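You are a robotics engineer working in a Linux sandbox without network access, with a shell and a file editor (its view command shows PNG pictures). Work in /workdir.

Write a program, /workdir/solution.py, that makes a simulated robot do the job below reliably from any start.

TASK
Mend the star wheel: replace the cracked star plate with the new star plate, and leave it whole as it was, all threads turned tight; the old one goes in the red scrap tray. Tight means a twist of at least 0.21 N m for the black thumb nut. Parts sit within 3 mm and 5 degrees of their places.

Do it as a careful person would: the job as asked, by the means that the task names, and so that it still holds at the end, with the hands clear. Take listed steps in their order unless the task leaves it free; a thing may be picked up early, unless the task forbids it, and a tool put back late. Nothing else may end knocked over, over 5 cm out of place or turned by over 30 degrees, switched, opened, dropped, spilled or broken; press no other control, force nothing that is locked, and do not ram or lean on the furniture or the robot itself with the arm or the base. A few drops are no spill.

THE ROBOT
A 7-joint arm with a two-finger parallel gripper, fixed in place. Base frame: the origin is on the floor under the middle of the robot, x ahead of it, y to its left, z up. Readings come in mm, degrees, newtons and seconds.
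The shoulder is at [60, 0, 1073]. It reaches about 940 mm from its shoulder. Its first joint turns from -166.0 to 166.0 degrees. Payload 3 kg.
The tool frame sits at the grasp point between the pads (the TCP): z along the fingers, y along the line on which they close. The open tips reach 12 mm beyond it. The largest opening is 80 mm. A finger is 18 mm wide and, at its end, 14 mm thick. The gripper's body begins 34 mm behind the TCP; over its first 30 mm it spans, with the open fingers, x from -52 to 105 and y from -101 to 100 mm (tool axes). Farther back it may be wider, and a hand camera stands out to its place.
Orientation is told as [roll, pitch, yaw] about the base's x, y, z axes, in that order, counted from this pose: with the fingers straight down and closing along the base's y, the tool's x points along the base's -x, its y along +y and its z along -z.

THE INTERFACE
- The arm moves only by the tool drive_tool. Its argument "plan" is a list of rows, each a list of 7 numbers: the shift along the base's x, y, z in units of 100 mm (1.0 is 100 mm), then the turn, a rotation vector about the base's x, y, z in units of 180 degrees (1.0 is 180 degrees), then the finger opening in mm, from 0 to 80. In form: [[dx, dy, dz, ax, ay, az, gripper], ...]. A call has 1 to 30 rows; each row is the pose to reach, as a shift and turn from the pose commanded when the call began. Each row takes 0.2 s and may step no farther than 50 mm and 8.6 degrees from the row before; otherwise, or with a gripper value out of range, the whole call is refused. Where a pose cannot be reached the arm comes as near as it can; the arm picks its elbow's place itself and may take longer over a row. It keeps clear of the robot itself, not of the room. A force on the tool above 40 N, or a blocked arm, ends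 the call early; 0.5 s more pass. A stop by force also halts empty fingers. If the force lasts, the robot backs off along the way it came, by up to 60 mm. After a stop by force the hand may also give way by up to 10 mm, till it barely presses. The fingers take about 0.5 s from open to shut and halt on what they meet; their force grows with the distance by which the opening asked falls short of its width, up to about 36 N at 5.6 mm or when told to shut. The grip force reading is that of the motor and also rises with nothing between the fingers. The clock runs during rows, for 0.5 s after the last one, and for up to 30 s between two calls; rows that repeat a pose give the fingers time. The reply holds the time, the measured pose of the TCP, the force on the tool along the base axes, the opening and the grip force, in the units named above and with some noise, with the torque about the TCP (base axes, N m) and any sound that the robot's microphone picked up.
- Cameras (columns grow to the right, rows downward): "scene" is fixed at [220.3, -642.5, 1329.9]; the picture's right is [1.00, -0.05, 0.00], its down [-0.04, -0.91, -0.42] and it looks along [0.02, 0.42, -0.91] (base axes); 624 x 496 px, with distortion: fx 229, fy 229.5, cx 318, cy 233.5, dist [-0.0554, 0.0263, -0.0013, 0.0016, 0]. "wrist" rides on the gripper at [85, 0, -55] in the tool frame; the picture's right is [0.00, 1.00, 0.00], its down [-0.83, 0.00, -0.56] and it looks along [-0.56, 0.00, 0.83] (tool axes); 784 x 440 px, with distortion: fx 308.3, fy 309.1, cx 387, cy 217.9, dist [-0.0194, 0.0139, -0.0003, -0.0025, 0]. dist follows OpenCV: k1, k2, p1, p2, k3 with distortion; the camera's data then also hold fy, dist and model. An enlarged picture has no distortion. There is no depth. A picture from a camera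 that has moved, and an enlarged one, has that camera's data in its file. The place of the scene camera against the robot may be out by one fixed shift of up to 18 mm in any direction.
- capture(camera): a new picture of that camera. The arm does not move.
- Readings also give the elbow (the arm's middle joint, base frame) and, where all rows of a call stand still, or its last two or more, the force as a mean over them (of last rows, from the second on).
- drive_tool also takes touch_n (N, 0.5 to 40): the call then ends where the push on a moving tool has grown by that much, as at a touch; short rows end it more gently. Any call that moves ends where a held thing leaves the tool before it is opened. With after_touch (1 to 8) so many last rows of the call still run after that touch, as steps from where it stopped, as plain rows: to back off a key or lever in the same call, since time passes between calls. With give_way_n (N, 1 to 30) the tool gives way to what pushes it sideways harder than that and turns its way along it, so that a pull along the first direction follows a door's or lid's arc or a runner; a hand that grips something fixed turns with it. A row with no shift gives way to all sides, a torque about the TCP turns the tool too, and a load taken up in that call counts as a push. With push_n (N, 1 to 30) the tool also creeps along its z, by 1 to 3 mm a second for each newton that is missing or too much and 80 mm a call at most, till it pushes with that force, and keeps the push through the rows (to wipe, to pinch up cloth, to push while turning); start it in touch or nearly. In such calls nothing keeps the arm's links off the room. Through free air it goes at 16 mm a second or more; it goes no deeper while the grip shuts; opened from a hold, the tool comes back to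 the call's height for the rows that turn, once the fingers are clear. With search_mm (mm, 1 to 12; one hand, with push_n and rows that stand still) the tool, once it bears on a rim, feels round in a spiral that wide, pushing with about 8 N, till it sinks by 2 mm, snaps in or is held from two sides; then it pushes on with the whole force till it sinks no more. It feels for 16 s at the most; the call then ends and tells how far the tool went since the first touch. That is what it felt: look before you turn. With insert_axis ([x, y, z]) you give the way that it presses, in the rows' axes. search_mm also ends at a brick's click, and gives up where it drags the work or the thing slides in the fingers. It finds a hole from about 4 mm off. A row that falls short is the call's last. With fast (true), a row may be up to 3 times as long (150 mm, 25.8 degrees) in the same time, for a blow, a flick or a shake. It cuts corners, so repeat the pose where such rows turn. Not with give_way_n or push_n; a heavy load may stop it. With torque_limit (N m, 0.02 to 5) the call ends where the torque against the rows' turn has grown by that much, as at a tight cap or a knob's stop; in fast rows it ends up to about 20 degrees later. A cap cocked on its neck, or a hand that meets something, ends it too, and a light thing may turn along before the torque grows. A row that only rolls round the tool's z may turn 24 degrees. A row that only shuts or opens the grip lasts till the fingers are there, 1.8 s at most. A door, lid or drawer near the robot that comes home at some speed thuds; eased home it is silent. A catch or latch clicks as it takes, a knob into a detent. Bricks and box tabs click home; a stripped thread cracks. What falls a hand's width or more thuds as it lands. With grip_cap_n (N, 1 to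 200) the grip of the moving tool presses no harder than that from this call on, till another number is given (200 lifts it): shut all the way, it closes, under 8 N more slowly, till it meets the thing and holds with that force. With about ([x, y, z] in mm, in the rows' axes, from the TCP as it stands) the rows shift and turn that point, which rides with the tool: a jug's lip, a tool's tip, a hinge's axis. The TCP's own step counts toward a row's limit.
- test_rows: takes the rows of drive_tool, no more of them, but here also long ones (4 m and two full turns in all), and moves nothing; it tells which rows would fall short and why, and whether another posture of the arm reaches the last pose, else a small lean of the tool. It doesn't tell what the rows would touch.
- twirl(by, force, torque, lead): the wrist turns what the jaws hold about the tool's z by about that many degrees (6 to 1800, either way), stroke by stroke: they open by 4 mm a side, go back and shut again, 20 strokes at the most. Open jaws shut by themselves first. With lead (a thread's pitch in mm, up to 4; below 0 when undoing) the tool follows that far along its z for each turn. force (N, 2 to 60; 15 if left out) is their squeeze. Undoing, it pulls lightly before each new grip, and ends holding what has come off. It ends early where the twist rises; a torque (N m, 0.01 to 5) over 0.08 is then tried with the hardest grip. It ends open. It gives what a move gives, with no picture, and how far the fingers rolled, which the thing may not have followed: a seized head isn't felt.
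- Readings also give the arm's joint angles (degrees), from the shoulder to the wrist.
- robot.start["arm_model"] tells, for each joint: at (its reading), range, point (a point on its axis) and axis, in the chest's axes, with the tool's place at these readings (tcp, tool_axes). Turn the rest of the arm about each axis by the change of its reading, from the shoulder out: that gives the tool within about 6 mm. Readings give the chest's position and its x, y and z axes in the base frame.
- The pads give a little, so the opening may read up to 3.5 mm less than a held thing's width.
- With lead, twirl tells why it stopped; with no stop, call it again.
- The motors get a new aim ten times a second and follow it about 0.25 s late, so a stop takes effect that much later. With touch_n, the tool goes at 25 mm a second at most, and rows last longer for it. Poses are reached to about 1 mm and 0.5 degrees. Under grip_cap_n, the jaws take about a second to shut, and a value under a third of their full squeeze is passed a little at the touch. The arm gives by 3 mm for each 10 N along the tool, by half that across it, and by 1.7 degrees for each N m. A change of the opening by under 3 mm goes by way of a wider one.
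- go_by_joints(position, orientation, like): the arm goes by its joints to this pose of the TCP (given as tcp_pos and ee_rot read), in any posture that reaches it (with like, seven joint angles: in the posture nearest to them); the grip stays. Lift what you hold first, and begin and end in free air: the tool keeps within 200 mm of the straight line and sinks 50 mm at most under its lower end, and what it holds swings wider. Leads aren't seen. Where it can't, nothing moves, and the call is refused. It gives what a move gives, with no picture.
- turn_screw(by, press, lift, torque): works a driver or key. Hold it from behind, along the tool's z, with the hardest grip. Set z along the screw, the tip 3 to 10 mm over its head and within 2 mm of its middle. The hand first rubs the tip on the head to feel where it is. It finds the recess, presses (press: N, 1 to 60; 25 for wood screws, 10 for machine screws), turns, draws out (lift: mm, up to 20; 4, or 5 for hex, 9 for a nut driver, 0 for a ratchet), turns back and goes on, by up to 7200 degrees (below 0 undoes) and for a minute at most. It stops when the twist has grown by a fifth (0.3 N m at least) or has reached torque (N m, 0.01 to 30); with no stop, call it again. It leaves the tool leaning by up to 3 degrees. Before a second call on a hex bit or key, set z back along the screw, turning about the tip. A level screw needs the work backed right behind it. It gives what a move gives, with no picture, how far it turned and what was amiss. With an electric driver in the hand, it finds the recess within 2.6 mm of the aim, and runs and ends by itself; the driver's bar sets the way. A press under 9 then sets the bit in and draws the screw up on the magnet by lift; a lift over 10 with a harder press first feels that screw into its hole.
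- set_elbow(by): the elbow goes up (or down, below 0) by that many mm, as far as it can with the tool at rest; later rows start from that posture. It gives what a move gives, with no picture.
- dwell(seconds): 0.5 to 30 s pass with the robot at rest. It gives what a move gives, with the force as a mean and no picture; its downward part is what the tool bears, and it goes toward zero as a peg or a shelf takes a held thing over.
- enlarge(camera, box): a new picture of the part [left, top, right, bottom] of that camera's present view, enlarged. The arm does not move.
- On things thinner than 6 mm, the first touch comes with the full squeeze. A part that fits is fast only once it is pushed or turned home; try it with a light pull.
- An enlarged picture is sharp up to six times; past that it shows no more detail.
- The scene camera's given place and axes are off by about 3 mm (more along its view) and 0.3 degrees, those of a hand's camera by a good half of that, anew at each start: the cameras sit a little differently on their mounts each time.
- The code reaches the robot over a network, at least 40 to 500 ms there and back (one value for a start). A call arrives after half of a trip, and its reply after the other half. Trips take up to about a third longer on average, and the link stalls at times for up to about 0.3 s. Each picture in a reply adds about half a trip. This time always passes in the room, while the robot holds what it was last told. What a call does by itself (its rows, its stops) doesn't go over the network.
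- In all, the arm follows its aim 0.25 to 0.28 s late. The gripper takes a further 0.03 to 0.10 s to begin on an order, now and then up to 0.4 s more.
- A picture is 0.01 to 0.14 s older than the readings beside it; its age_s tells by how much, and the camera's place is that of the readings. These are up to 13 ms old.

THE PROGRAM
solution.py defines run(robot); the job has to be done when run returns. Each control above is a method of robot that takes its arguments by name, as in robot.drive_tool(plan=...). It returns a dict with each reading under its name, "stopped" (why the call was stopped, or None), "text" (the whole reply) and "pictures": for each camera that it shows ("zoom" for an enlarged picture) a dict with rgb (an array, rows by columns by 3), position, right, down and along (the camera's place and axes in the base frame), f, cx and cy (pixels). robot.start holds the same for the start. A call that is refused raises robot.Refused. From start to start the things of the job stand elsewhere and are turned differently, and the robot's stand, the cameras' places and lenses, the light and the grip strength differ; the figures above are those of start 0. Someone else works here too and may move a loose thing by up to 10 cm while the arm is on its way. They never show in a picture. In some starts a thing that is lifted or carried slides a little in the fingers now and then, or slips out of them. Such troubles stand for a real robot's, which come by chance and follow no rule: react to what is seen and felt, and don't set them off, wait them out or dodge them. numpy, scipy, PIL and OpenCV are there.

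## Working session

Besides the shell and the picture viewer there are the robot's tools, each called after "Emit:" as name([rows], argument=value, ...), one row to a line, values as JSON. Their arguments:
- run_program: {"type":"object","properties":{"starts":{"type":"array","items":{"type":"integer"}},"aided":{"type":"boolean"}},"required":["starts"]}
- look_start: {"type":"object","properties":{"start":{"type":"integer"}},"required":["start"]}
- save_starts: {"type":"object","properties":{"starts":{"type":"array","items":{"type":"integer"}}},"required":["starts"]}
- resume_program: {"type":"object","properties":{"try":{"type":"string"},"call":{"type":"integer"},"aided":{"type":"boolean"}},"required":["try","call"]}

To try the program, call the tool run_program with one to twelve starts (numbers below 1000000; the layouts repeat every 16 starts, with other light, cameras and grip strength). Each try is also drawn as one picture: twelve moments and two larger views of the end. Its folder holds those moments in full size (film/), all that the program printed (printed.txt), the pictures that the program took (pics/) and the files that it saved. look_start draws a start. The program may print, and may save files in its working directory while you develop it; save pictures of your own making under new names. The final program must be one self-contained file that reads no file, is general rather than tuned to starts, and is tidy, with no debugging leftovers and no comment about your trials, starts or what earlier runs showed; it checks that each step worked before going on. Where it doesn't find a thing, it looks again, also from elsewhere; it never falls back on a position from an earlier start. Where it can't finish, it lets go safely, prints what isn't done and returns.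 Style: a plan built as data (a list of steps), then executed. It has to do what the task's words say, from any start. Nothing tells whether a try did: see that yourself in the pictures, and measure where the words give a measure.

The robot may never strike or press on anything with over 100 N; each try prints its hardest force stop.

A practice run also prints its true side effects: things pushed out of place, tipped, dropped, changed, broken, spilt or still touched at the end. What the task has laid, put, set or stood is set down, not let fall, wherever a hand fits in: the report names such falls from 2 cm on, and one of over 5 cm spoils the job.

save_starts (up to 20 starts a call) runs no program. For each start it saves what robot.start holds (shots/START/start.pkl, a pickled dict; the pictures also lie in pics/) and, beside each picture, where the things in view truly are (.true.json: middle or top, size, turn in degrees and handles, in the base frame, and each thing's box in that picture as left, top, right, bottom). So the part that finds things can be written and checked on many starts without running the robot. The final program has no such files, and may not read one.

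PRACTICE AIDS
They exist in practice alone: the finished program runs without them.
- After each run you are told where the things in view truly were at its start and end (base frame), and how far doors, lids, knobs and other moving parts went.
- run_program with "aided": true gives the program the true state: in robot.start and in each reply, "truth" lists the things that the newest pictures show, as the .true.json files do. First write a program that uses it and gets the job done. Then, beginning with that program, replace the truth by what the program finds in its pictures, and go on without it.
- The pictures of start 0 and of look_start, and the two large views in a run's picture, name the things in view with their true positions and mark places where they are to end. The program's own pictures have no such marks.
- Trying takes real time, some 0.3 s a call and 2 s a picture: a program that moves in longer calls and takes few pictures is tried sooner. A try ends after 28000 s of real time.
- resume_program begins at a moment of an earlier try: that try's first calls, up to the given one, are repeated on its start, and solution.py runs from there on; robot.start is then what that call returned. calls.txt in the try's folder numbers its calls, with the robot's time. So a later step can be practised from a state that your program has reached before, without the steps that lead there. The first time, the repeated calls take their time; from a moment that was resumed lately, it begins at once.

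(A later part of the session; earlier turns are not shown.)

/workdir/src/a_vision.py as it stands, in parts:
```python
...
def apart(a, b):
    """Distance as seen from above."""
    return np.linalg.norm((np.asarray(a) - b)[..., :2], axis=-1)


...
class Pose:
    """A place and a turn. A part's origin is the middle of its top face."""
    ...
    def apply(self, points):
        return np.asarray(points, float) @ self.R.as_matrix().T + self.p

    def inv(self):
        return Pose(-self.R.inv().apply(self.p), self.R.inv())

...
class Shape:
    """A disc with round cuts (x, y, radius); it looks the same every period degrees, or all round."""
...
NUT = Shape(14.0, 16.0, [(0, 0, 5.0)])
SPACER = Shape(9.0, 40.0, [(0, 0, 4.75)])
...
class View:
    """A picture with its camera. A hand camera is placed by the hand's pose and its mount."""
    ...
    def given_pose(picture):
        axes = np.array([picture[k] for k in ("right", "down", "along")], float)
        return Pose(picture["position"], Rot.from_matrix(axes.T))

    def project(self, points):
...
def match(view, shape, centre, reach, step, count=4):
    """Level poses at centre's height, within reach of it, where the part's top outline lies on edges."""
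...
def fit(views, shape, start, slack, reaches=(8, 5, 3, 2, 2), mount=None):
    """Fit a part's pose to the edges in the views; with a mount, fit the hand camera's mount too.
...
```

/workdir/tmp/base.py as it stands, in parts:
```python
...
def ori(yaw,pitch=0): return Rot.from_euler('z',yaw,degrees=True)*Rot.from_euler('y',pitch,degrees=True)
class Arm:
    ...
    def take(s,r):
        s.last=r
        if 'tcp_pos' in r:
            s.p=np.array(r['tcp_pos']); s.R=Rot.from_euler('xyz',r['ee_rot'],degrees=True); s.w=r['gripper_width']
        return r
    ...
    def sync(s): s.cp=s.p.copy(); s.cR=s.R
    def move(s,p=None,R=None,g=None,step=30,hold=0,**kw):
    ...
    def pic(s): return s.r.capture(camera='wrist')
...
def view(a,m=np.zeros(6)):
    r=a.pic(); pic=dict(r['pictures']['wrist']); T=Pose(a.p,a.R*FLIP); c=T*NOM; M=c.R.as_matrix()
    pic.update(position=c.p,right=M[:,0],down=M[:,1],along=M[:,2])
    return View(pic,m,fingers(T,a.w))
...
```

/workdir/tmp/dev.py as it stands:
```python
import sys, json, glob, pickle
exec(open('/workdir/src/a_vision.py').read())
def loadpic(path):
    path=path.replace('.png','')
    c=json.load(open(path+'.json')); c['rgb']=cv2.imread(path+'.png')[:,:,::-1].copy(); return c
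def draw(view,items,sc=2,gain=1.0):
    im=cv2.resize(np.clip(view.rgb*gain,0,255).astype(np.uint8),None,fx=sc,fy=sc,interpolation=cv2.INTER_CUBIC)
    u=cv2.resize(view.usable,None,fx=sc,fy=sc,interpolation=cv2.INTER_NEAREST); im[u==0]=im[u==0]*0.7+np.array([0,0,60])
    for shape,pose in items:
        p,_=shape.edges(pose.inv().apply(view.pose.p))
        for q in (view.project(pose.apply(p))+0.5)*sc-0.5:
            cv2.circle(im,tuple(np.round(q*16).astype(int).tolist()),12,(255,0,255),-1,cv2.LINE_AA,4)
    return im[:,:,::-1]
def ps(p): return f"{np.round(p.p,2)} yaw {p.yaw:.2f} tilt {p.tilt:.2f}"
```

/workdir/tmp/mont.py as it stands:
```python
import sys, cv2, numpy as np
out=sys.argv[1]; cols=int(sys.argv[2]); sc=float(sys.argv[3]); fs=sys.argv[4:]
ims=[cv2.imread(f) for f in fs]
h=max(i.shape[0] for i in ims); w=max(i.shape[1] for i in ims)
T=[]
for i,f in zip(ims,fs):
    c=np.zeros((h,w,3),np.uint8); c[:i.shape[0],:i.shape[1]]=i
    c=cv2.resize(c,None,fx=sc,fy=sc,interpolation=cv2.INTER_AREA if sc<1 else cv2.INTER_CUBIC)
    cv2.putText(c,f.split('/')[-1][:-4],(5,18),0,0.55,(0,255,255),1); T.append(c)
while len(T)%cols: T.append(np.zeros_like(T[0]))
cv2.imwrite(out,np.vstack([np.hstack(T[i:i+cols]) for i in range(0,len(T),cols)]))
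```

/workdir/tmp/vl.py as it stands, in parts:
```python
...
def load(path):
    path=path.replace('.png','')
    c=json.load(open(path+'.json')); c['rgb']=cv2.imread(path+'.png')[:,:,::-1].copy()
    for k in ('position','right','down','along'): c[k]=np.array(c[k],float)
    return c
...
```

View /workdir/tmp/m.png

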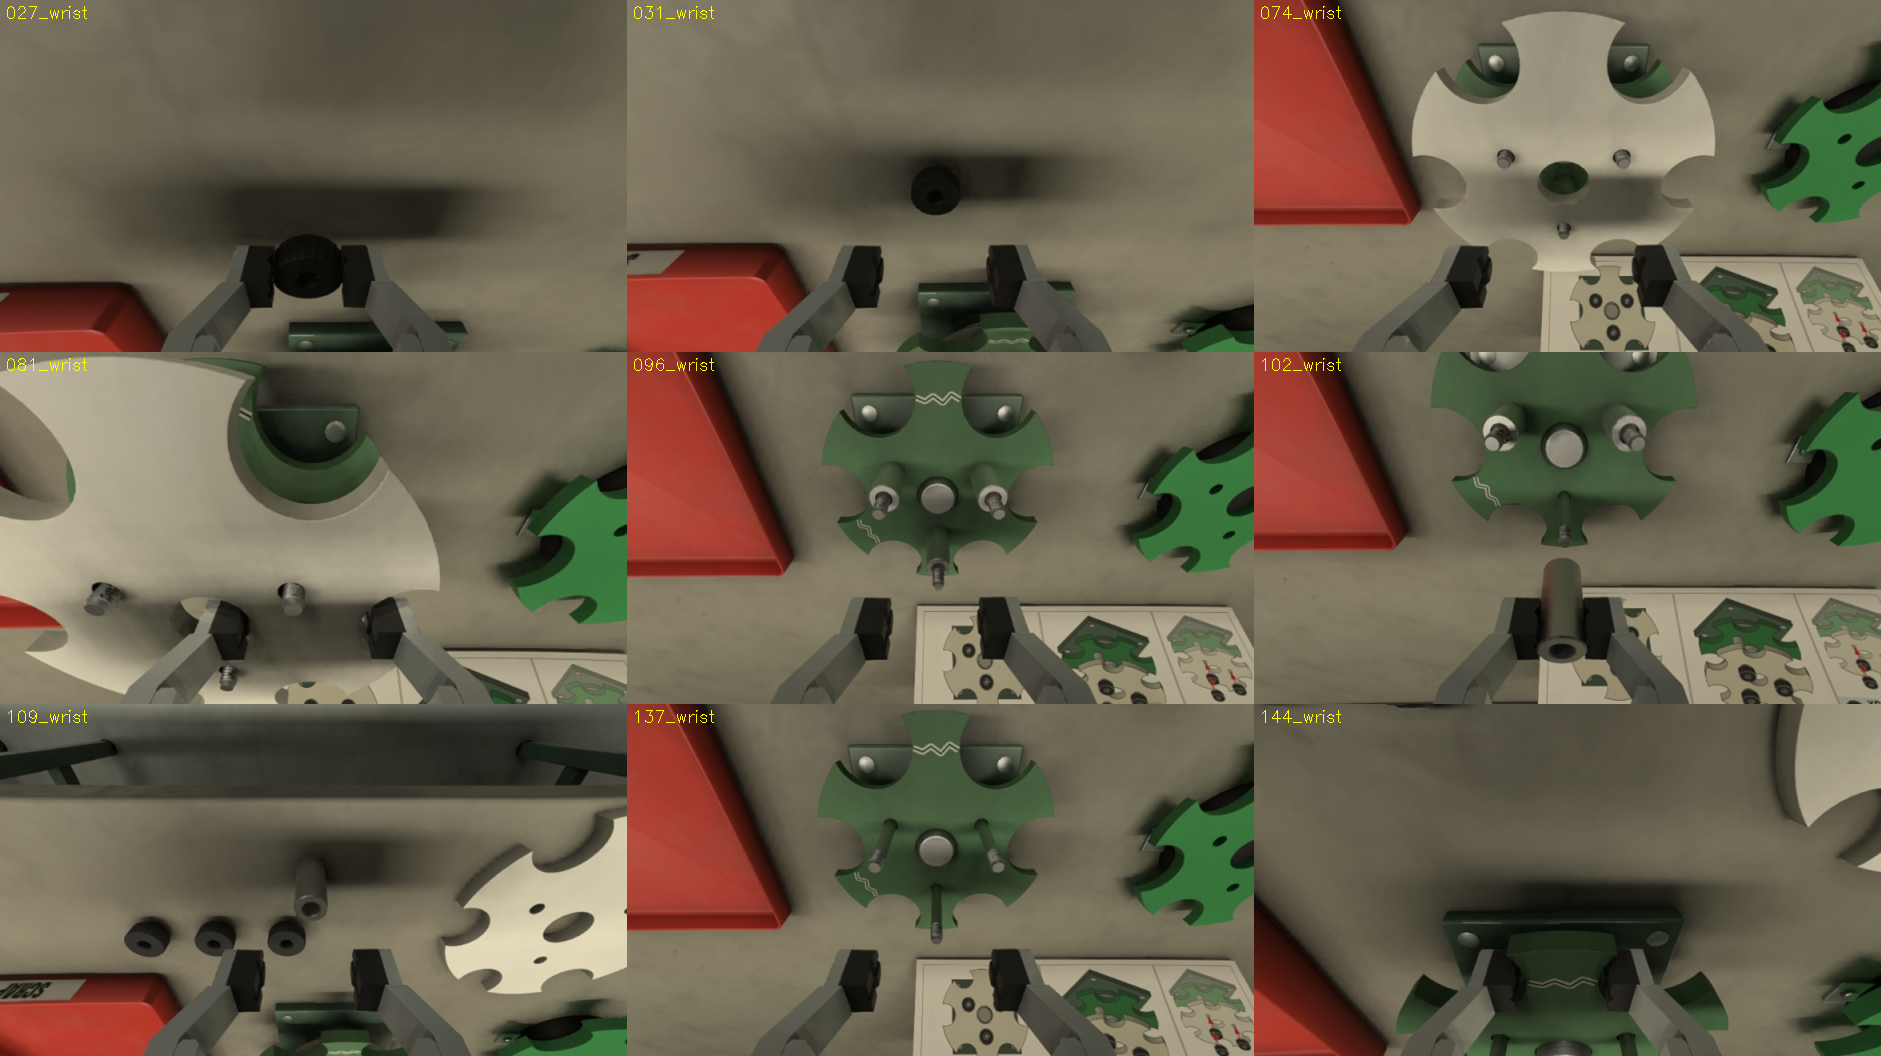

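```bash
cd /workdir; cat > tmp/p2.py <<'E'
exec(open('/workdir/tmp/dev.py').read())
np.set_printoptions(suppress=True,linewidth=200)
FLIP=Rot.from_matrix(np.diag([-1.,1,-1]))
NOM=Pose([0,0,0],FLIP)*Pose([85,0,-55],Rot.from_matrix(np.array([[0,1,0],[-0.8269,0,-0.5623],[-0.5623,0,0.8269]]).T))
for s in range(16):
    d=pickle.load(open(f'shots/{s}/start.pkl','rb')); pic=d['pictures']['wrist']
    H=Pose(d['tcp_pos'],Rot.from_euler('xyz',d['ee_rot'],degrees=True)); M=H.inv()*View.given_pose(pic)
    print(s,M.p.round(1),(M.R*NOM.R.inv()).as_rotvec(degrees=True).round(2),pic['f'],pic['fy'],pic['cx'],pic['cy'],pic['rgb'].shape, d['pictures']['scene']['rgb'].shape)
E
python3 tmp/p2.py; cat runs/007_start1/calls.txt | sed -n 90,125p; cat runs/007_start1/printed.txt | cut -c1-200 | head -50
```

```text
0 [-85.4  -1.7  54.9] [ 0.07 -0.02  0.02] 308.3 309.1 387.0 217.9 (440, 784, 3) (496, 624, 3)
1 [-83.7   1.5  54.6] [-0.    0.02 -0.07] 308.3 309.1 387.0 217.9 (440, 784, 3) (496, 624, 3)
2 [-86.5  -0.3  54.7] [-0.02 -0.09  0.03] 308.3 309.1 387.0 217.9 (440, 784, 3) (496, 624, 3)
3 [-83.9   0.5  55. ] [-0.04 -0.05 -0.  ] 308.3 309.1 387.0 217.9 (440, 784, 3) (496, 624, 3)
4 [-86.1  -1.2  55.1] [0.04 0.13 0.05] 308.3 309.1 387.0 217.9 (440, 784, 3) (496, 624, 3)
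5 [-84.9   1.9  54.6] [-0.03  0.01 -0.01] 308.3 309.1 387.0 217.9 (440, 784, 3) (496, 624, 3)
6 [-86.4   1.3  54.9] [-0.13 -0.01  0.08] 308.3 309.1 387.0 217.9 (440, 784, 3) (496, 624, 3)
7 [-84.5   1.1  54.4] [ 0.1  -0.02  0.  ] 308.3 309.1 387.0 217.9 (440, 784, 3) (496, 624, 3)
8 [-86.6   0.6  54.7] [-0.06 -0.01 -0.01] 308.3 309.1 387.0 217.9 (440, 784, 3) (496, 624, 3)
9 [-86.   -0.4  54.8] [ 0.02 -0.03  0.02] 308.3 309.1 387.0 217.9 (440, 784, 3) (496, 624, 3)
10 [-86.8  -1.4  54.9] [-0.09  0.1  -0.02] 308.3 309.1 387.0 217.9 (440, 784, 3) (496, 624, 3)
11 [-84.5   1.9  54.5] [ 0.03  0.   -0.05] 308.3 309.1 387.0 217.9 (440, 784, 3) (496, 624, 3)
12 [-85.3   1.6  54.9] [0.01 0.04 0.07] 308.3 309.1 387.0 217.9 (440, 784, 3) (496, 624, 3)
13 [-85.5   1.9  54.9] [-0.05 -0.   -0.06] 308.3 309.1 387.0 217.9 (440, 784, 3) (496, 624, 3)
14 [-85.8  -1.5  54.6] [ 0.06  0.1  -0.  ] 308.3 309.1 387.0 217.9 (440, 784, 3) (496, 624, 3)
15 [-83.7   0.   54.9] [ 0.01 -0.02  0.01] 308.3 309.1 387.0 217.9 (440, 784, 3) (496, 624, 3)
90 603.3 s drive_tool
91 603.5 s capture
92 605.0 s drive_tool
93 607.5 s drive_tool
94 610.7 s drive_tool
95 612.2 s drive_tool
96 616.2 s drive_tool
97 616.4 s capture
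98 619.1 s drive_tool
99 620.7 s drive_tool
100 623.7 s drive_tool
101 624.9 s drive_tool
102 626.6 s drive_tool
103 626.8 s capture
104 628.2 s drive_tool
105 630.6 s drive_tool
106 633.8 s drive_tool
107 635.3 s drive_tool
108 639.2 s drive_tool
109 639.5 s capture
110 642.1 s drive_tool
111 643.8 s drive_tool
112 646.8 s drive_tool
113 647.9 s drive_tool
114 649.7 s drive_tool
115 649.9 s capture
116 651.3 s drive_tool
117 654.2 s drive_tool
118 654.4 s capture
119 654.8 s enlarge
120 656.2 s drive_tool
121 656.5 s capture
122 660.9 s drive_tool
123 661.2 s capture
124 663.0 s drive_tool
125 663.2 s capture
set t 572.8 [296.3, 574.3, 760.6] [-0.4, 0.0, 45.0] F [-0.1, -0.8, -0.5] T [-0.04, -0.07, 0.0] w 47.8 41.5 ['stopped in row 9: the force on the tool changed by as much as was asked; the commanded pose
[([323.0, 547.0, 745.0], -45.0, 0)]
down t 587.3 [588.5, 588.2, 818.8] [0.0, -0.1, 45.0] F [0.1, 1.1, -0.3] T [0.0, 0.0, -0.01] w 35.7 0.0 []
shut t 588.9 [588.5, 588.1, 818.8] [0.0, -0.2, 45.0] F [0.2, -0.6, -0.3] T [-0.03, 0.03, 0.0] w 17.6 41.4 ['mean force: [0.04, 0.16, 0.26]']
up t 592.8 [588.7, 586.6, 898.7] [0.0, -0.1, 45.0] F [0.1, 0.2, 0.4] T [0.01, -0.01, 0.0] w 17.6 42.0 []
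[([589.0, 587.0, 886.0], -45.0, 0), ([526.0, 572.0, 806.0], -45.0, 0), ([572.0, 527.0, 806.0], -45.0, 0)]
set t 600.3 [423.9, 382.2, 772.8] [0.0, -0.2, 45.1] F [0.4, -0.3, -0.1] T [0.04, 0.02, 0.03] w 17.6 42.0 ['stopped in row 12: the force on the tool changed by as much as was asked; the commanded pose 
[([424.0, 382.0, 760.0], -45.0, 0), ([526.0, 572.0, 806.0], -45.0, 0), ([572.0, 527.0, 806.0], -45.0, 0)]
down t 610.7 [526.2, 570.5, 818.1] [0.0, 0.1, 45.0] F [0.4, 0.0, -0.2] T [0.04, 0.04, 0.01] w 36.5 0.1 []
shut t 612.2 [526.2, 570.4, 818.0] [0.0, 0.2, 45.0] F [-0.5, -0.5, 0.2] T [-0.03, -0.01, -0.03] w 17.6 41.6 ['mean force: [-0.36, 0.32, 0.03]']
up t 616.2 [526.4, 570.7, 898.7] [0.0, 0.2, 44.9] F [1.2, -0.1, -0.5] T [-0.04, 0.03, 0.01] w 17.6 41.5 []
[([424.0, 382.0, 760.0], -45.0, 0), ([527.0, 571.0, 887.0], -45.0, 0), ([572.0, 527.0, 806.0], -45.0, 0)]
set t 623.7 [470.9, 335.6, 772.0] [0.0, 0.2, 44.9] F [-0.4, 0.7, 0.8] T [0.0, 0.0, 0.01] w 17.6 41.8 ['stopped in row 12: the force on the tool changed by as much as was asked; the commanded pose now 
[([424.0, 382.0, 760.0], -45.0, 0), ([472.0, 336.0, 760.0], -45.0, 0), ([572.0, 527.0, 806.0], -45.0, 0)]
down t 633.8 [570.5, 526.0, 818.1] [0.0, 0.2, 44.9] F [0.2, 0.2, -1.0] T [-0.04, 0.03, -0.03] w 36.6 0.0 []
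shut t 635.3 [570.4, 526.1, 817.8] [0.0, 0.2, 44.9] F [0.5, -0.1, 0.4] T [0.02, 0.02, -0.01] w 17.6 41.8 ['mean force: [-0.14, 0.26, 0.03]']
up t 639.2 [570.6, 526.4, 898.9] [0.0, 0.2, 44.9] F [-0.7, 0.6, -0.6] T [-0.01, -0.01, 0.0] w 17.6 41.5 []
[([424.0, 382.0, 760.0], -45.0, 0), ([472.0, 336.0, 760.0], -45.0, 0), ([572.0, 527.0, 887.0], -45.0, 0)]
set t 646.8 [515.6, 289.5, 771.8] [0.0, -0.1, 45.0] F [-1.0, -0.2, 1.2] T [0.01, -0.01, 0.01] w 17.6 41.7 ['stopped in row 11: the force on the tool changed by as much as was asked; the commanded pose
[([424.0, 382.0, 760.0], -45.0, 0), ([472.0, 336.0, 760.0], -45.0, 0), ([516.0, 291.0, 760.0], -45.0, 0)]
down t 660.9 [512.8, 512.2, 789.1] [0.0, -0.1, 44.9] F [-0.5, -0.9, 0.6] T [0.02, 0.01, -0.01] w 46.6 0.0 []
shut t 663.0 [512.8, 512.2, 789.4] [0.0, -0.1, 44.9] F [-0.2, 0.3, -0.3] T [0.04, -0.01, -0.02] w 34.8 41.9 ['mean force: [0.15, -0.21, 0.1]']
lift t 665.5 [513.7, 513.3, 809.2] [0.1, 0.0, 44.8] F [0.1, 2.8, -3.5] T [0.01, 0.07, -0.13] w 34.5 42.2 []
[([562.0, 562.0, 789.0], -45.0, 9)]
lift t 667.4 [513.6, 513.8, 811.3] [0.0, -0.3, 44.7] F [2.7, 3.7, -5.3] T [0.14, -0.09, -0.13] w 34.5 42.2 ['stopped in row 4: the force on the tool changed by as much as was asked; the commanded pose
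[([562.0, 562.0, 789.0], -45.0, 10)]
lift t 669.4 [513.6, 513.8, 811.7] [0.1, -0.3, 44.7] F [2.8, 2.9, -4.8] T [0.06, -0.09, -0.02] w 34.5 42.0 ['stopped in row 4: the force on the tool changed by as much as was asked; the commanded pose
[([562.0, 562.0, 790.0], -45.0, 10)]
lift t 671.5 [513.6, 514.0, 812.1] [0.0, -0.3, 44.7] F [-0.2, 0.9, -5.6] T [0.07, -0.12, 0.0] w 34.5 41.5 ['stopped in row 5: the force on the tool changed by as much as was asked; the commanded pose 
[([562.0, 562.0, 790.0], -45.0, 10)]
weigh t 673.8 [513.6, 513.9, 811.7] [0.0, -0.3, 44.7] F [-1.1, -0.3, -3.7] T [0.1, -0.1, -0.02] w 34.5 41.9 ['mean force: [-0.52, -0.48, -4.06]']
```

```bash
cd /workdir; cat >> tmp/dev.py <<'E'
np.set_printoptions(suppress=True,linewidth=200)
FLIP=Rot.from_matrix(np.diag([-1.,1,-1]))
NOM=Pose([0,0,0],FLIP)*Pose([85,0,-55],Rot.from_matrix(np.array([[0,1,0],[-0.8269,0,-0.5623],[-0.5623,0,0.8269]]).T))
def fing(T,w):
    out=[]
    for s in (-1,1):
        out.append(T.apply([[x,s*(w/2+y),-z] for x in (-10,10) for y in (-1,15.5) for z in (-9,13)]))
        out.append(T.apply([[x,s*(w/2+y),-z] for x,y,z in [(a,b,-3) for a in (-10.5,10.5) for b in (8,17)]+[(a,b,-40) for a in (-13,13) for b in (4,29)]]))
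    return out
def wview(path,w,off=(1.38,1.3,-0.2),inhand=False):
    pic=loadpic(path); c=View.given_pose(pic); c=Pose(c.p-np.array(off),c.R); H=c*NOM.inv()
    if inhand: H=Pose()
    return View(pic,H,NOM,fing(H,w))
def crop(im,view,p,sc,r=70):
    q=(view.project(np.array([p]))[0]*sc).astype(int); r=r*sc
    im=cv2.copyMakeBorder(im,r,r,r,r,cv2.BORDER_CONSTANT); return im[q[1]:q[1]+2*r,q[0]:q[0]+2*r]
E
cat > tmp/p3.py <<'E'
exec(open('/workdir/tmp/dev.py').read())
T=[]
for f in ('027','047','067'):
    v=wview(f'runs/006_start1/pics/{f}_wrist',27,inhand=True)
    p,sh,_=fit([v],NUT,Pose([0,0,1.5]),[3,0,3,0,8,0]); print('nut held',ps(p),p.R.as_rotvec(degrees=True).round(1),sh)
    T.append(crop(draw(v,[(NUT,p)],3,2.5),v,p.p-[0,0,8],3))
for f in ('102','115','128'):
    v=wview(f'runs/007_start1/pics/{f}_wrist',17.6,inhand=True)
    p,sh,_=fit([v],SPACER,Pose([0,0,7]),[3,0,3,0,8,0]); print('sp held',ps(p),p.R.as_rotvec(degrees=True).round(1),sh)
    T.append(crop(draw(v,[(SPACER,p)],3,2),v,p.p-[0,0,20],3))
for f,c in (('109',(424,382)),('121',(472,336)),('134',(516,291))):
    v=wview(f'runs/007_start1/pics/{f}_wrist',36)
    m=match(v,SPACER,np.array([*c,780.]),100,1.5); print([(round(s,2),p.p.round(1)) for s,p in m])
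    p,sh,_=fit([v],SPACER,Pose([*c,780]),[3,3,0,0,0,0],(5,3,2,2)); print('sp table',ps(p),sh)
    T.append(crop(draw(v,[(SPACER,p)],3,1.5),v,p.p-[0,0,20],3))
for f in ('031','051','071'):
    v=wview(f'runs/006_start1/pics/{f}_wrist',44); c=v.hand.p
    m=match(v,NUT,np.array([*c[:2],756.]),100,1.5); print([(round(s,2),p.p.round(1)) for s,p in m])
    p,sh,_=fit([v],NUT,min(m,key=lambda x:apart(x[1].p,c))[1],[3,3,0,0,0,0],(5,3,2,2)); print('nut table',ps(p),sh)
    T.append(crop(draw(v,[(NUT,p)],3,2.5),v,p.p-[0,0,8],3))
cv2.imwrite('tmp/a.png',np.vstack([np.hstack(T[i:i+4]) for i in range(0,12,4)]))
E
python3 tmp/p3.py; grep -n "^\[(" runs/006_start1/printed.txt | head -20 | cut -c1-200
```

```text
nut held [0.04 0.   0.68] yaw 0.00 tilt 3.12 [0.  3.1 0. ] 0.45132743362831856
nut held [0.6 0.  1.4] yaw 0.00 tilt 2.28 [0.  2.3 0. ] 0.45535714285714285
nut held [2.59 0.   2.18] yaw 0.00 tilt 1.59 [0.  1.6 0. ] 0.5739130434782609
sp held [1.19 0.   7.1 ] yaw 0.00 tilt 0.62 [ 0.  -0.6  0. ] 0.4380952380952381
sp held [2.37 0.   6.3 ] yaw 0.00 tilt 1.54 [ 0.  -1.5  0. ] 0.38317757009345793
sp held [1.61 0.   6.24] yaw 0.00 tilt 5.50 [ 0.  -5.5  0. ] 0.43434343434343436
[(0.82, array([454., 391., 780.])), (0.67, array([424. , 380.5, 780. ])), (0.61, array([493. , 332.5, 780. ])), (0.57, array([484., 361., 780.]))]
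sp table [424.87 381.45 780.  ] yaw 0.00 tilt 0.00 0.7526315789473684
[(0.81, array([493., 351., 780.])), (0.73, array([424., 381., 780.])), (0.69, array([472., 336., 780.])), (0.55, array([472., 240., 780.]))]
sp table [472.7  335.79 780.  ] yaw 0.00 tilt 0.00 0.8
[(0.87, array([531., 315., 780.])), (0.85, array([472.5, 372. , 780. ])), (0.71, array([517.5, 289.5, 780. ])), (0.61, array([439.5, 331.5, 780. ]))]
sp table [517.99 290.46 780.  ] yaw 0.00 tilt 0.00 0.8421052631578947
[(0.79, array([478.5, 405.7, 756. ])), (0.48, array([441. , 428.2, 756. ])), (0.3, array([468. , 395.2, 756. ])), (0.3, array([427.5, 440.2, 756. ]))]
nut table [478.3 406.1 756. ] yaw 0.00 tilt 0.00 0.5222222222222223
[(0.81, array([514.4, 368.9, 756. ])), (0.78, array([478.4, 404.9, 756. ])), (0.4, array([475.4, 389.9, 756. ])), (0.29, array([503.9, 358.4, 756. ]))]
nut table [513.04 369.53 756.  ] yaw 0.00 tilt 0.00 0.5083798882681564
[(0.92, array([477.9, 406.5, 756. ])), (0.82, array([509.4, 372. , 756. ])), (0.81, array([548.4, 334.5, 756. ])), (0.41, array([480.9, 387. , 756. ]))]
nut table [547.8  335.75 756.  ] yaw 0.00 tilt 0.00 0.5
9:[([589.0, 589.0, 881.0], 153.0, 1), ([526.0, 572.0, 844.0], -45.0, 0), ([572.0, 527.0, 844.0], -45.0, 0)]
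10:[([478.0, 405.0, 767.0], -48.0, 0), ([526.0, 572.0, 844.0], -45.0, 0), ([572.0, 527.0, 844.0], -45.0, 0)]
12:[([477.0, 407.0, 748.0], -48.0, 0), ([526.0, 572.0, 844.0], -45.0, 0), ([572.0, 527.0, 844.0], -45.0, 0)]
21:[([477.0, 407.0, 748.0], -48.0, 0), ([525.0, 570.0, 881.0], 175.0, 1), ([572.0, 527.0, 844.0], -45.0, 0)]
22:[([477.0, 407.0, 748.0], -48.0, 0), ([512.0, 370.0, 766.0], -46.0, 1), ([572.0, 527.0, 844.0], -45.0, 0)]
24:[([477.0, 407.0, 748.0], -48.0, 0), ([512.0, 370.0, 748.0], -46.0, 0), ([572.0, 527.0, 844.0], -45.0, 0)]
33:[([477.0, 407.0, 748.0], -48.0, 0), ([512.0, 370.0, 748.0], -46.0, 0), ([573.0, 527.0, 881.0], 164.0, 1)]
34:[([477.0, 407.0, 748.0], -48.0, 0), ([512.0, 370.0, 748.0], -46.0, 0), ([549.0, 337.0, 771.0], -45.0, 0)]
36:[([477.0, 407.0, 748.0], -48.0, 0), ([510.0, 373.0, 748.0], -46.0, 0), ([547.0, 336.0, 748.0], -46.0, 0)]
40:[([562.0, 561.0, 860.0], -45.0, 0)]
```

View /workdir/tmp/a.png

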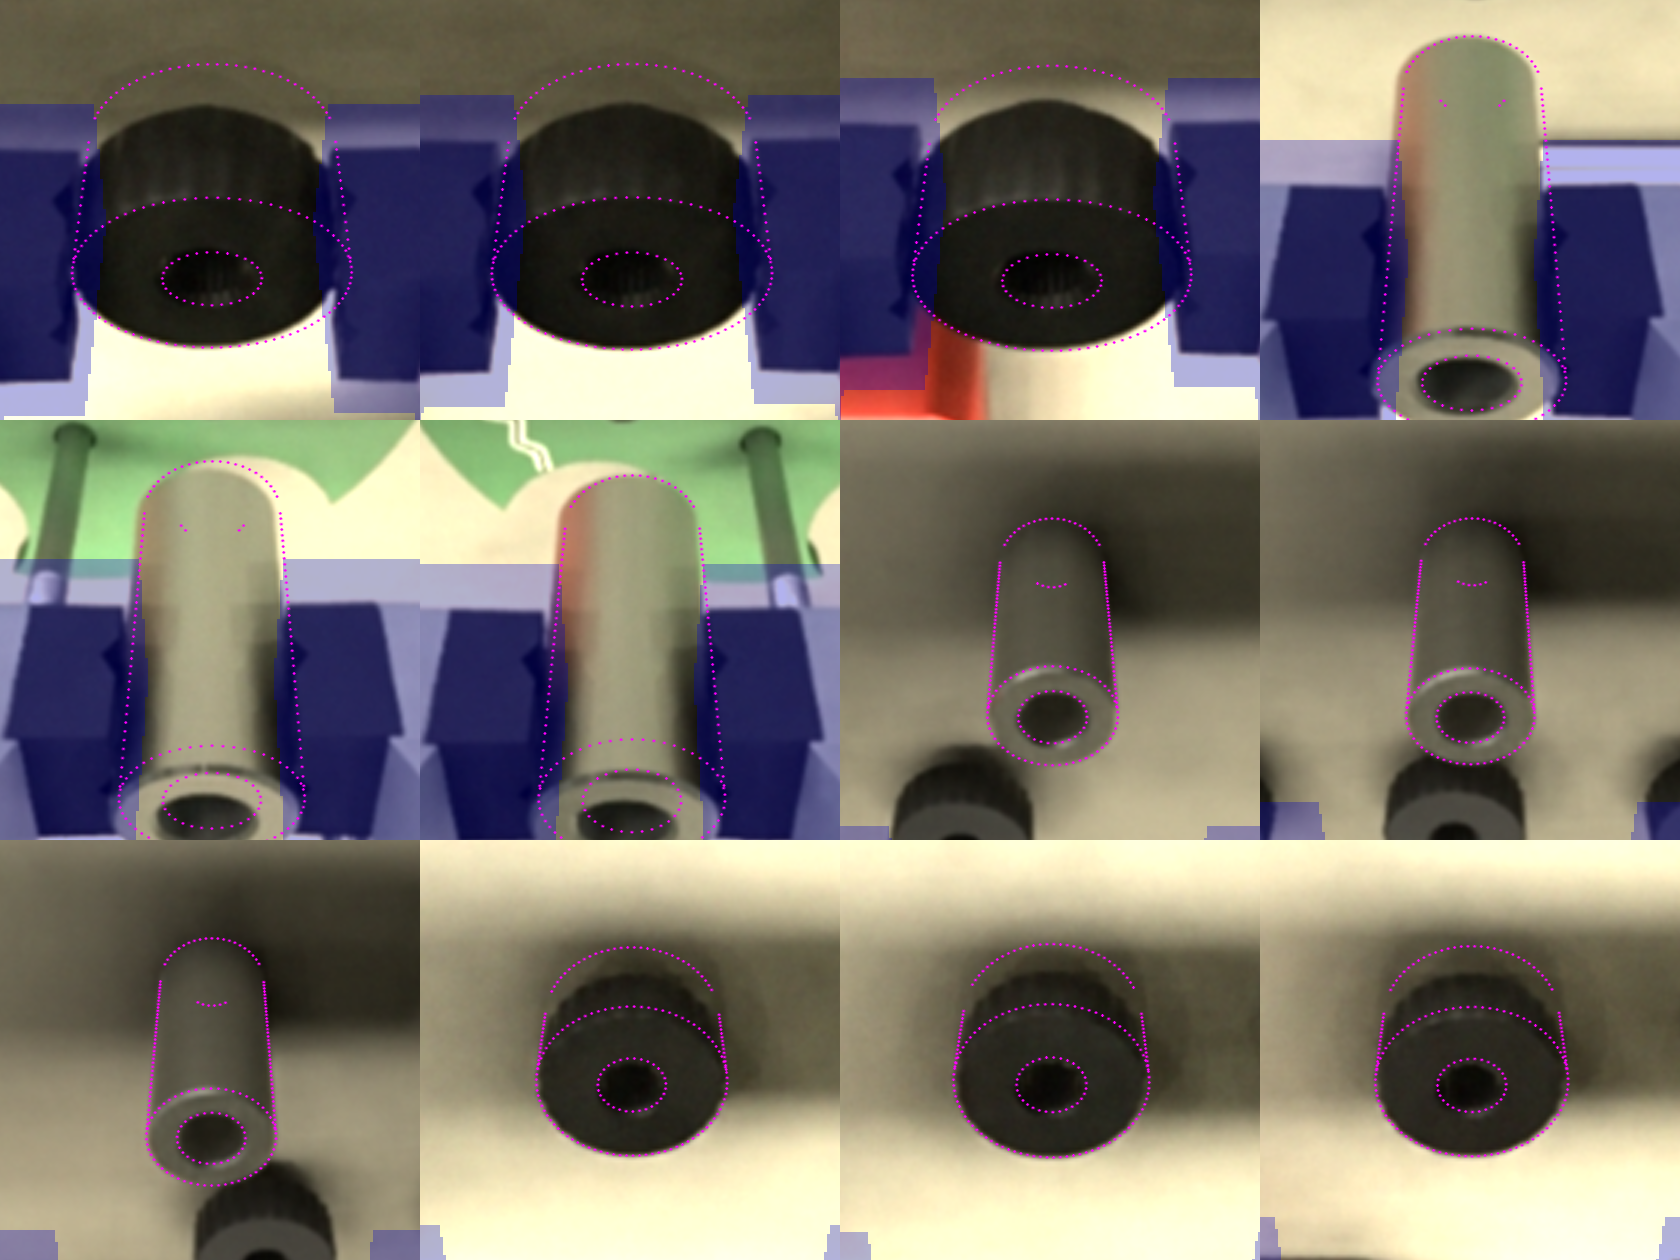

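```bash
cd /workdir; cat > tmp/p4.py <<'E'
exec(open('/workdir/tmp/dev.py').read())
V=[(wview(f'runs/006_start1/pics/{f}_wrist',27,inhand=True),Pose([0,0,1.5]),[3,0,3,0,0,0]) for f in ('027','047','067')]
V+=[(wview(f'runs/006_start1/pics/{f}_wrist',44),Pose([*c,756]),[3,3,0,0,0,0]) for f,c in (('031',(478,406)),('051',(513,369.5)),('071',(548,336)))]
V+=[(wview(f'runs/007_start1/pics/109_wrist',36),Pose([*c,756]),[3,3,0,0,0,0]) for c in ((478,406),(510,373),(547,336))]
for h in (8,9,9.5,10,10.5,11):
  for r,b in ((14,5),(14,4),(13.8,4.5)):
    S=Shape(r,h,[(0,0,b)]); o=[fit([v],S,p,sl) for v,p,sl in V]
    print(h,r,b,[round(x[1],2) for x in o],round(np.mean([x[1] for x in o]),3),[x[0].p.round(1).tolist() for x in o[:4]])
E
python3 tmp/p4.py; ls runs/*/pics/*zoom.png
```

```text
8 14 5 [0.38, 0.4, 0.46, 0.66, 0.59, 0.67, 0.6, 0.56, 0.62] 0.55 [[-2.8, 0.0, 1.6], [-4.2, 0.0, 3.4], [-4.2, 0.0, 5.2], [478.3, 406.0, 756.0]]
8 14 4 [0.52, 0.52, 0.53, 0.76, 0.68, 0.73, 0.69, 0.58, 0.67] 0.63 [[-3.7, 0.0, 2.0], [-4.2, 0.0, 3.4], [-4.2, 0.0, 5.3], [478.3, 406.1, 756.0]]
8 13.8 4.5 [0.5, 0.44, 0.47, 0.75, 0.7, 0.72, 0.62, 0.57, 0.71] 0.609 [[-4.5, 0.0, 2.5], [-5.0, 0.0, 3.9], [-4.9, 0.0, 5.7], [478.4, 406.1, 756.0]]
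9 14 5 [0.45, 0.43, 0.43, 0.76, 0.62, 0.64, 0.74, 0.69, 0.64] 0.599 [[-1.3, 0.0, 0.8], [-1.1, 0.0, 1.8], [-0.9, 0.0, 3.6], [478.5, 406.3, 756.0]]
9 14 4 [0.59, 0.55, 0.52, 0.75, 0.69, 0.76, 0.73, 0.72, 0.74] 0.672 [[-1.3, 0.0, 0.7], [-1.8, 0.0, 2.2], [-1.8, 0.0, 4.1], [478.4, 406.3, 756.0]]
9 13.8 4.5 [0.5, 0.47, 0.48, 0.82, 0.77, 0.82, 0.74, 0.68, 0.73] 0.669 [[-2.2, 0.0, 1.4], [-2.7, 0.0, 2.8], [-2.6, 0.0, 4.6], [478.5, 406.2, 756.0]]
9.5 14 5 [0.48, 0.54, 0.48, 0.62, 0.57, 0.62, 0.8, 0.76, 0.77] 0.626 [[-0.2, 0.0, 0.2], [-0.6, 0.0, 1.6], [-0.6, 0.0, 3.5], [478.9, 406.6, 756.0]]
9.5 14 4 [0.59, 0.59, 0.51, 0.75, 0.67, 0.74, 0.73, 0.73, 0.77] 0.674 [[-0.1, 0.0, 0.1], [-0.6, 0.0, 1.5], [-0.5, 0.0, 3.3], [478.4, 406.4, 756.0]]
9.5 13.8 4.5 [0.51, 0.55, 0.56, 0.83, 0.77, 0.83, 0.74, 0.72, 0.8] 0.703 [[-0.9, 0.0, 0.7], [-1.5, 0.0, 2.2], [-1.4, 0.0, 4.0], [478.6, 406.3, 756.0]]
10 14 5 [0.52, 0.53, 0.54, 0.63, 0.56, 0.56, 0.73, 0.94, 0.85] 0.653 [[1.1, 0.0, -0.5], [0.6, 0.0, 0.9], [0.6, 0.0, 2.9], [479.0, 406.8, 756.0]]
10 14 4 [0.57, 0.59, 0.59, 0.63, 0.57, 0.66, 0.65, 0.79, 0.77] 0.646 [[1.2, 0.0, -0.7], [0.6, 0.0, 0.8], [0.8, 0.0, 2.6], [478.3, 406.1, 756.0]]
10 13.8 4.5 [0.58, 0.59, 0.62, 0.82, 0.78, 0.79, 0.91, 0.87, 0.84] 0.755 [[0.3, 0.0, 0.0], [-0.3, 0.0, 1.5], [-0.2, 0.0, 3.4], [478.6, 406.3, 756.0]]
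10.5 14 5 [0.55, 0.5, 0.46, 0.64, 0.55, 0.54, 0.72, 0.75, 0.75] 0.606 [[2.3, 0.0, -1.2], [3.7, 0.0, -0.7], [3.6, 0.0, 1.3], [479.2, 406.9, 756.0]]
10.5 14 4 [0.59, 0.57, 0.61, 0.64, 0.58, 0.62, 0.63, 0.61, 0.71] 0.618 [[2.4, 0.0, -1.4], [1.8, 0.0, 0.2], [2.0, 0.0, 1.9], [478.3, 406.1, 756.0]]
10.5 13.8 4.5 [0.54, 0.49, 0.62, 0.67, 0.67, 0.69, 0.84, 0.93, 0.86] 0.701 [[1.6, 0.0, -0.7], [2.0, 0.0, 0.3], [1.0, 0.0, 2.7], [478.5, 406.3, 756.0]]
11 14 5 [0.52, 0.54, 0.45, 0.47, 0.41, 0.53, 0.72, 0.73, 0.71] 0.565 [[3.8, 0.0, -2.0], [3.1, 0.0, -0.3], [4.3, 0.0, 1.0], [479.0, 406.7, 756.0]]
11 14 4 [0.5, 0.49, 0.47, 0.66, 0.59, 0.62, 0.61, 0.59, 0.65] 0.576 [[3.7, 0.0, -2.0], [3.1, 0.0, -0.4], [3.2, 0.0, 1.4], [478.3, 406.1, 756.0]]
11 13.8 4.5 [0.49, 0.54, 0.49, 0.7, 0.66, 0.68, 0.74, 0.86, 0.83] 0.664 [[3.0, 0.0, -1.5], [2.3, 0.0, 0.1], [2.4, 0.0, 2.0], [478.5, 406.2, 756.0]]
runs/003_start13/pics/003_zoom.png
runs/003_start13/pics/014_zoom.png
runs/006_start1/pics/075_zoom.png
runs/007_start1/pics/097_zoom.png
runs/007_start1/pics/138_zoom.png
```

```bash
cd /workdir; python3 tmp/mont.py tmp/m.png 2 1 runs/003_start13/pics/003_zoom.png runs/003_start13/pics/014_zoom.png runs/007_start1/pics/097_zoom.png runs/007_start1/pics/138_zoom.png; cat runs/011_start8/printed.txt | cut -c1-220 | tail -30; cat runs/008_start13/solution.py | sed -n '/^def run/,$p'
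```

```text
45.3/-45.0/-0.06 45.7/-44.0/-0.03 46.4/-44.0/-0.10 46.9/-43.0/-0.02 48.7/-41.0/-0.02 50.7/-39.0/-0.05 52.7/-37.0/0.00 54.9/-35.0/0.00 60.2/-30.0/-0.05 64.8/-25.0/0.03 70.0/-20.0/-0.06 74.8/-15.0/0.03 80.2/-10.0/0.00 84.7
twirl t 66.5 [430.2, 385.0, 852.1] [0.0, -0.1, -31.5] F [-0.5, -0.1, 0.8] T [-0.01, 0.01, -0.03] w 43.0 0.0 ['mean force: [0.2, -0.07, 0.15]', 'fingers rolled: 326.0', 'strokes: 8', 'stopped: the twist at the wrist rose 
[([447.0, 447.0, 844.0], -45.0, 0), ([385.0, 430.0, 844.0], -45.0, 0), ([430.0, 385.0, 844.0], -74.0, 0)]
-31.5/-74.0/0.22 -31.9/-74.0/0.31 -32.3/-75.0/0.36 -32.8/-75.0/0.41 -33.3/-75.0/0.34 -33.8/-76.0/0.36 -35.7/-77.0/0.41 -37.6/-79.0/0.41 -39.5/-81.0/0.42 -41.5/-83.0/0.52 -43.5/-84.0/0.58 -45.7/-85.0/0.49 -47.6/-85.0/0.35
def run(robot):
    a=Arm(robot); G=star_plate(24.5,ring=78.2)
    t=[t for t in robot.start['truth'] if 'new' in t['name']][0]
    Y=t['yaw']+90; P=Pose(np.array(t['centre'])+[0,0,5],about_z(Y))
    a.move(P.apply([-120,0,200]),ori(Y))
    vs=[]
    for dy in (180,90,0):
        a.turn_to(Y+dy,P.apply([-70 if dy else -30,0,110])); vs.append(view(a)[0])
    P,s,m=fit(vs,G,P,[5,5,5,0,0,5],mount=np.zeros(6)); print('cal',P.p.round(2),P.yaw,s,m.round(2))
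    for u,dz in ((-67.7,3.5),(-67.7,3.5),(-66.5,3.5),(-69,3.5),(-64,3.5),(-67.7,-3),(-65,-3),(-61,-3)):
        a.move(P.apply([-20,0,70]),ori(P.yaw),g=50); P,s,_=fit([view(a,m)[0]],G,P,[5,5,1,0,0,5])
        a.move(P.apply([u,0,30]),ori(P.yaw)); a.move(P.apply([u,0,dz]),step=10)
        a.move(g=0,hold=2); rel=P.inv().apply(a.p); w=a.w; p0=a.p.copy()
        a.move(a.cp+[0,0,8],step=2,hold=8); r=a.pic(); out=[]
        t0=tr(r,'new')
        R=a.cR
        for k in range(1,6):
            a.move(R=R*Rot.from_euler('y',2*k,degrees=True),hold=4)
            out.append(round(float(np.dot(a.last['wrist_torque'],R.apply([0,1,0]))),2))
        print('u',u,'rel',rel.round(2),'w',w,'share',round(s,2),t0,out,tr(a.pic(),'new'))
        a.move(p0+[0,0,4],R); a.move(g=50); a.move(a.cp+[0,0,40])
```

View /workdir/tmp/m.png

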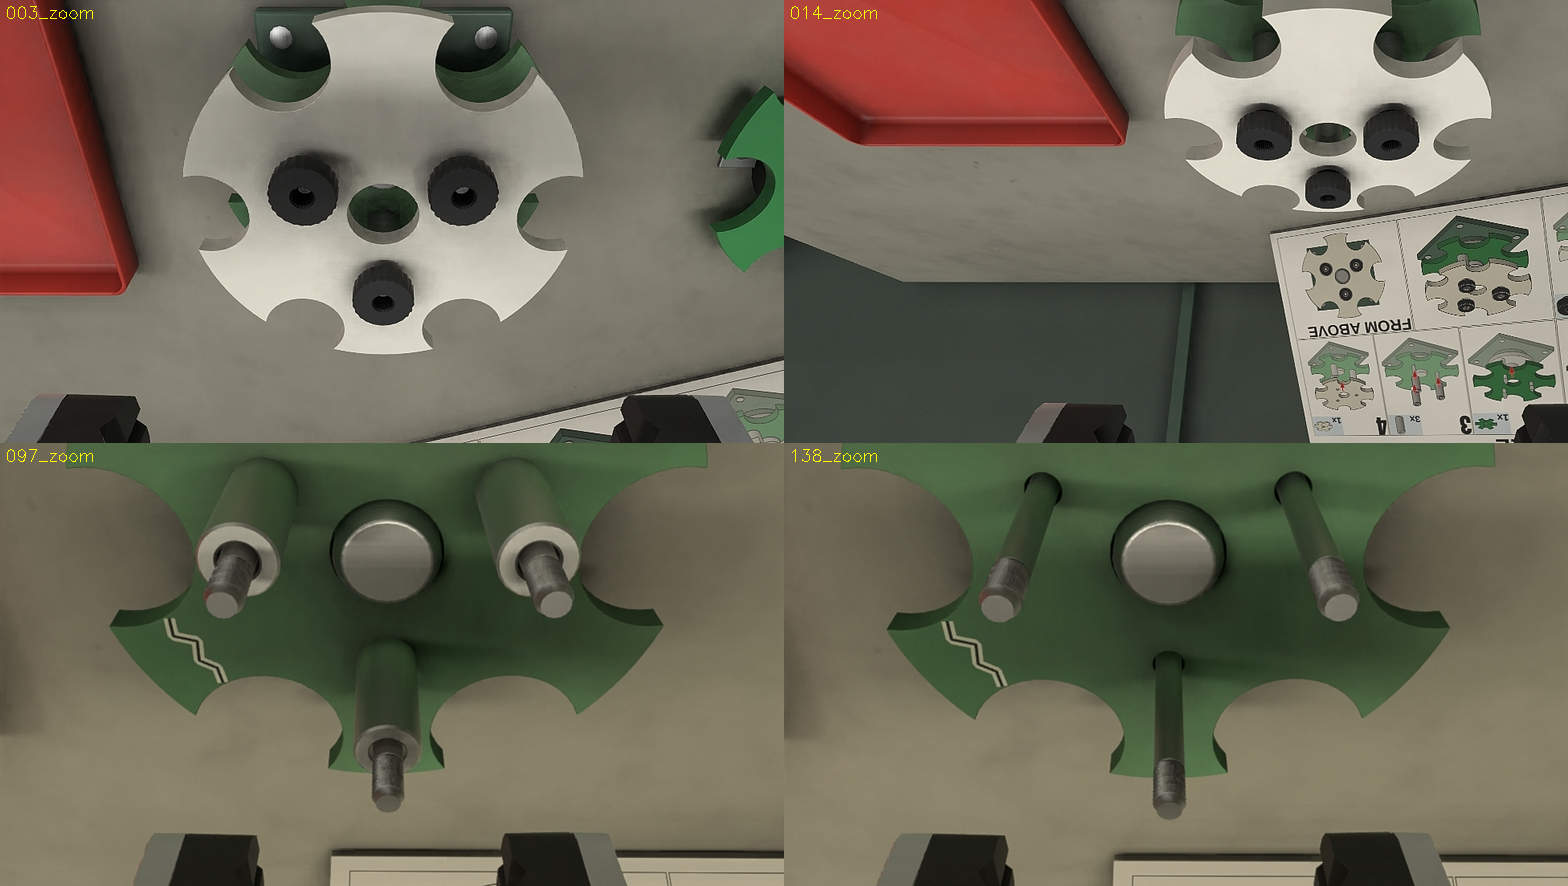

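```bash
cd /workdir; cat src/a_vision.py tmp/base.py > solution.py; cat >> solution.py <<'E'
def run(robot):
    a=Arm(robot)
    a.move([480,480,1000],ori(45))
    def rep(tag): print(tag,(a.p-a.cp).round(1).tolist(),a.last['ee_rot'],a.last['t'])
    for tag,d,step,kw in (('1',1,1,{}),('2',2,2,{}),('4',4,4,{}),('8',8,2,{}),('8t',8,2,dict(touch_n=4)),('8g',8,2,dict(give_way_n=1.5)),('8gt',8,2,dict(give_way_n=1.5,touch_n=4))):
        a.move([480,480,1000])
        for i in range(8):
            try: a.move(a.cp-[0,0,d],step=step,**kw); rep(tag)
            except robot.Refused as e: print('refused',e); break
    a.move([480,480,1000])
    for i in range(6):
        p=a.p.copy(); r=a.take(robot.drive_tool(plan=[[0,0,0,0,0,0,80]]*2,push_n=4)); print('push',(a.p-p).round(1),r['ee_rot'],r['t'],r['stopped'])
        if a.p[2]<930: a.sync(); a.move([480,480,1000])
    a.sync(); a.move([480,480,1000])
    p=a.p.copy(); r=a.take(robot.drive_tool(plan=[[0,0,0,0,0,0,80]]*2,push_n=4,give_way_n=1.5)); print('push+give',(a.p-p).round(1),r['text'])
    a.sync(); a.move([480,480,1000])
    for i in range(10):
        a.move(a.cp+[0.6*(-1)**i,0,0]); rep('side')
    for i in range(6):
        a.move(hold=1); rep('still')
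E
```

```text
(no output)
```

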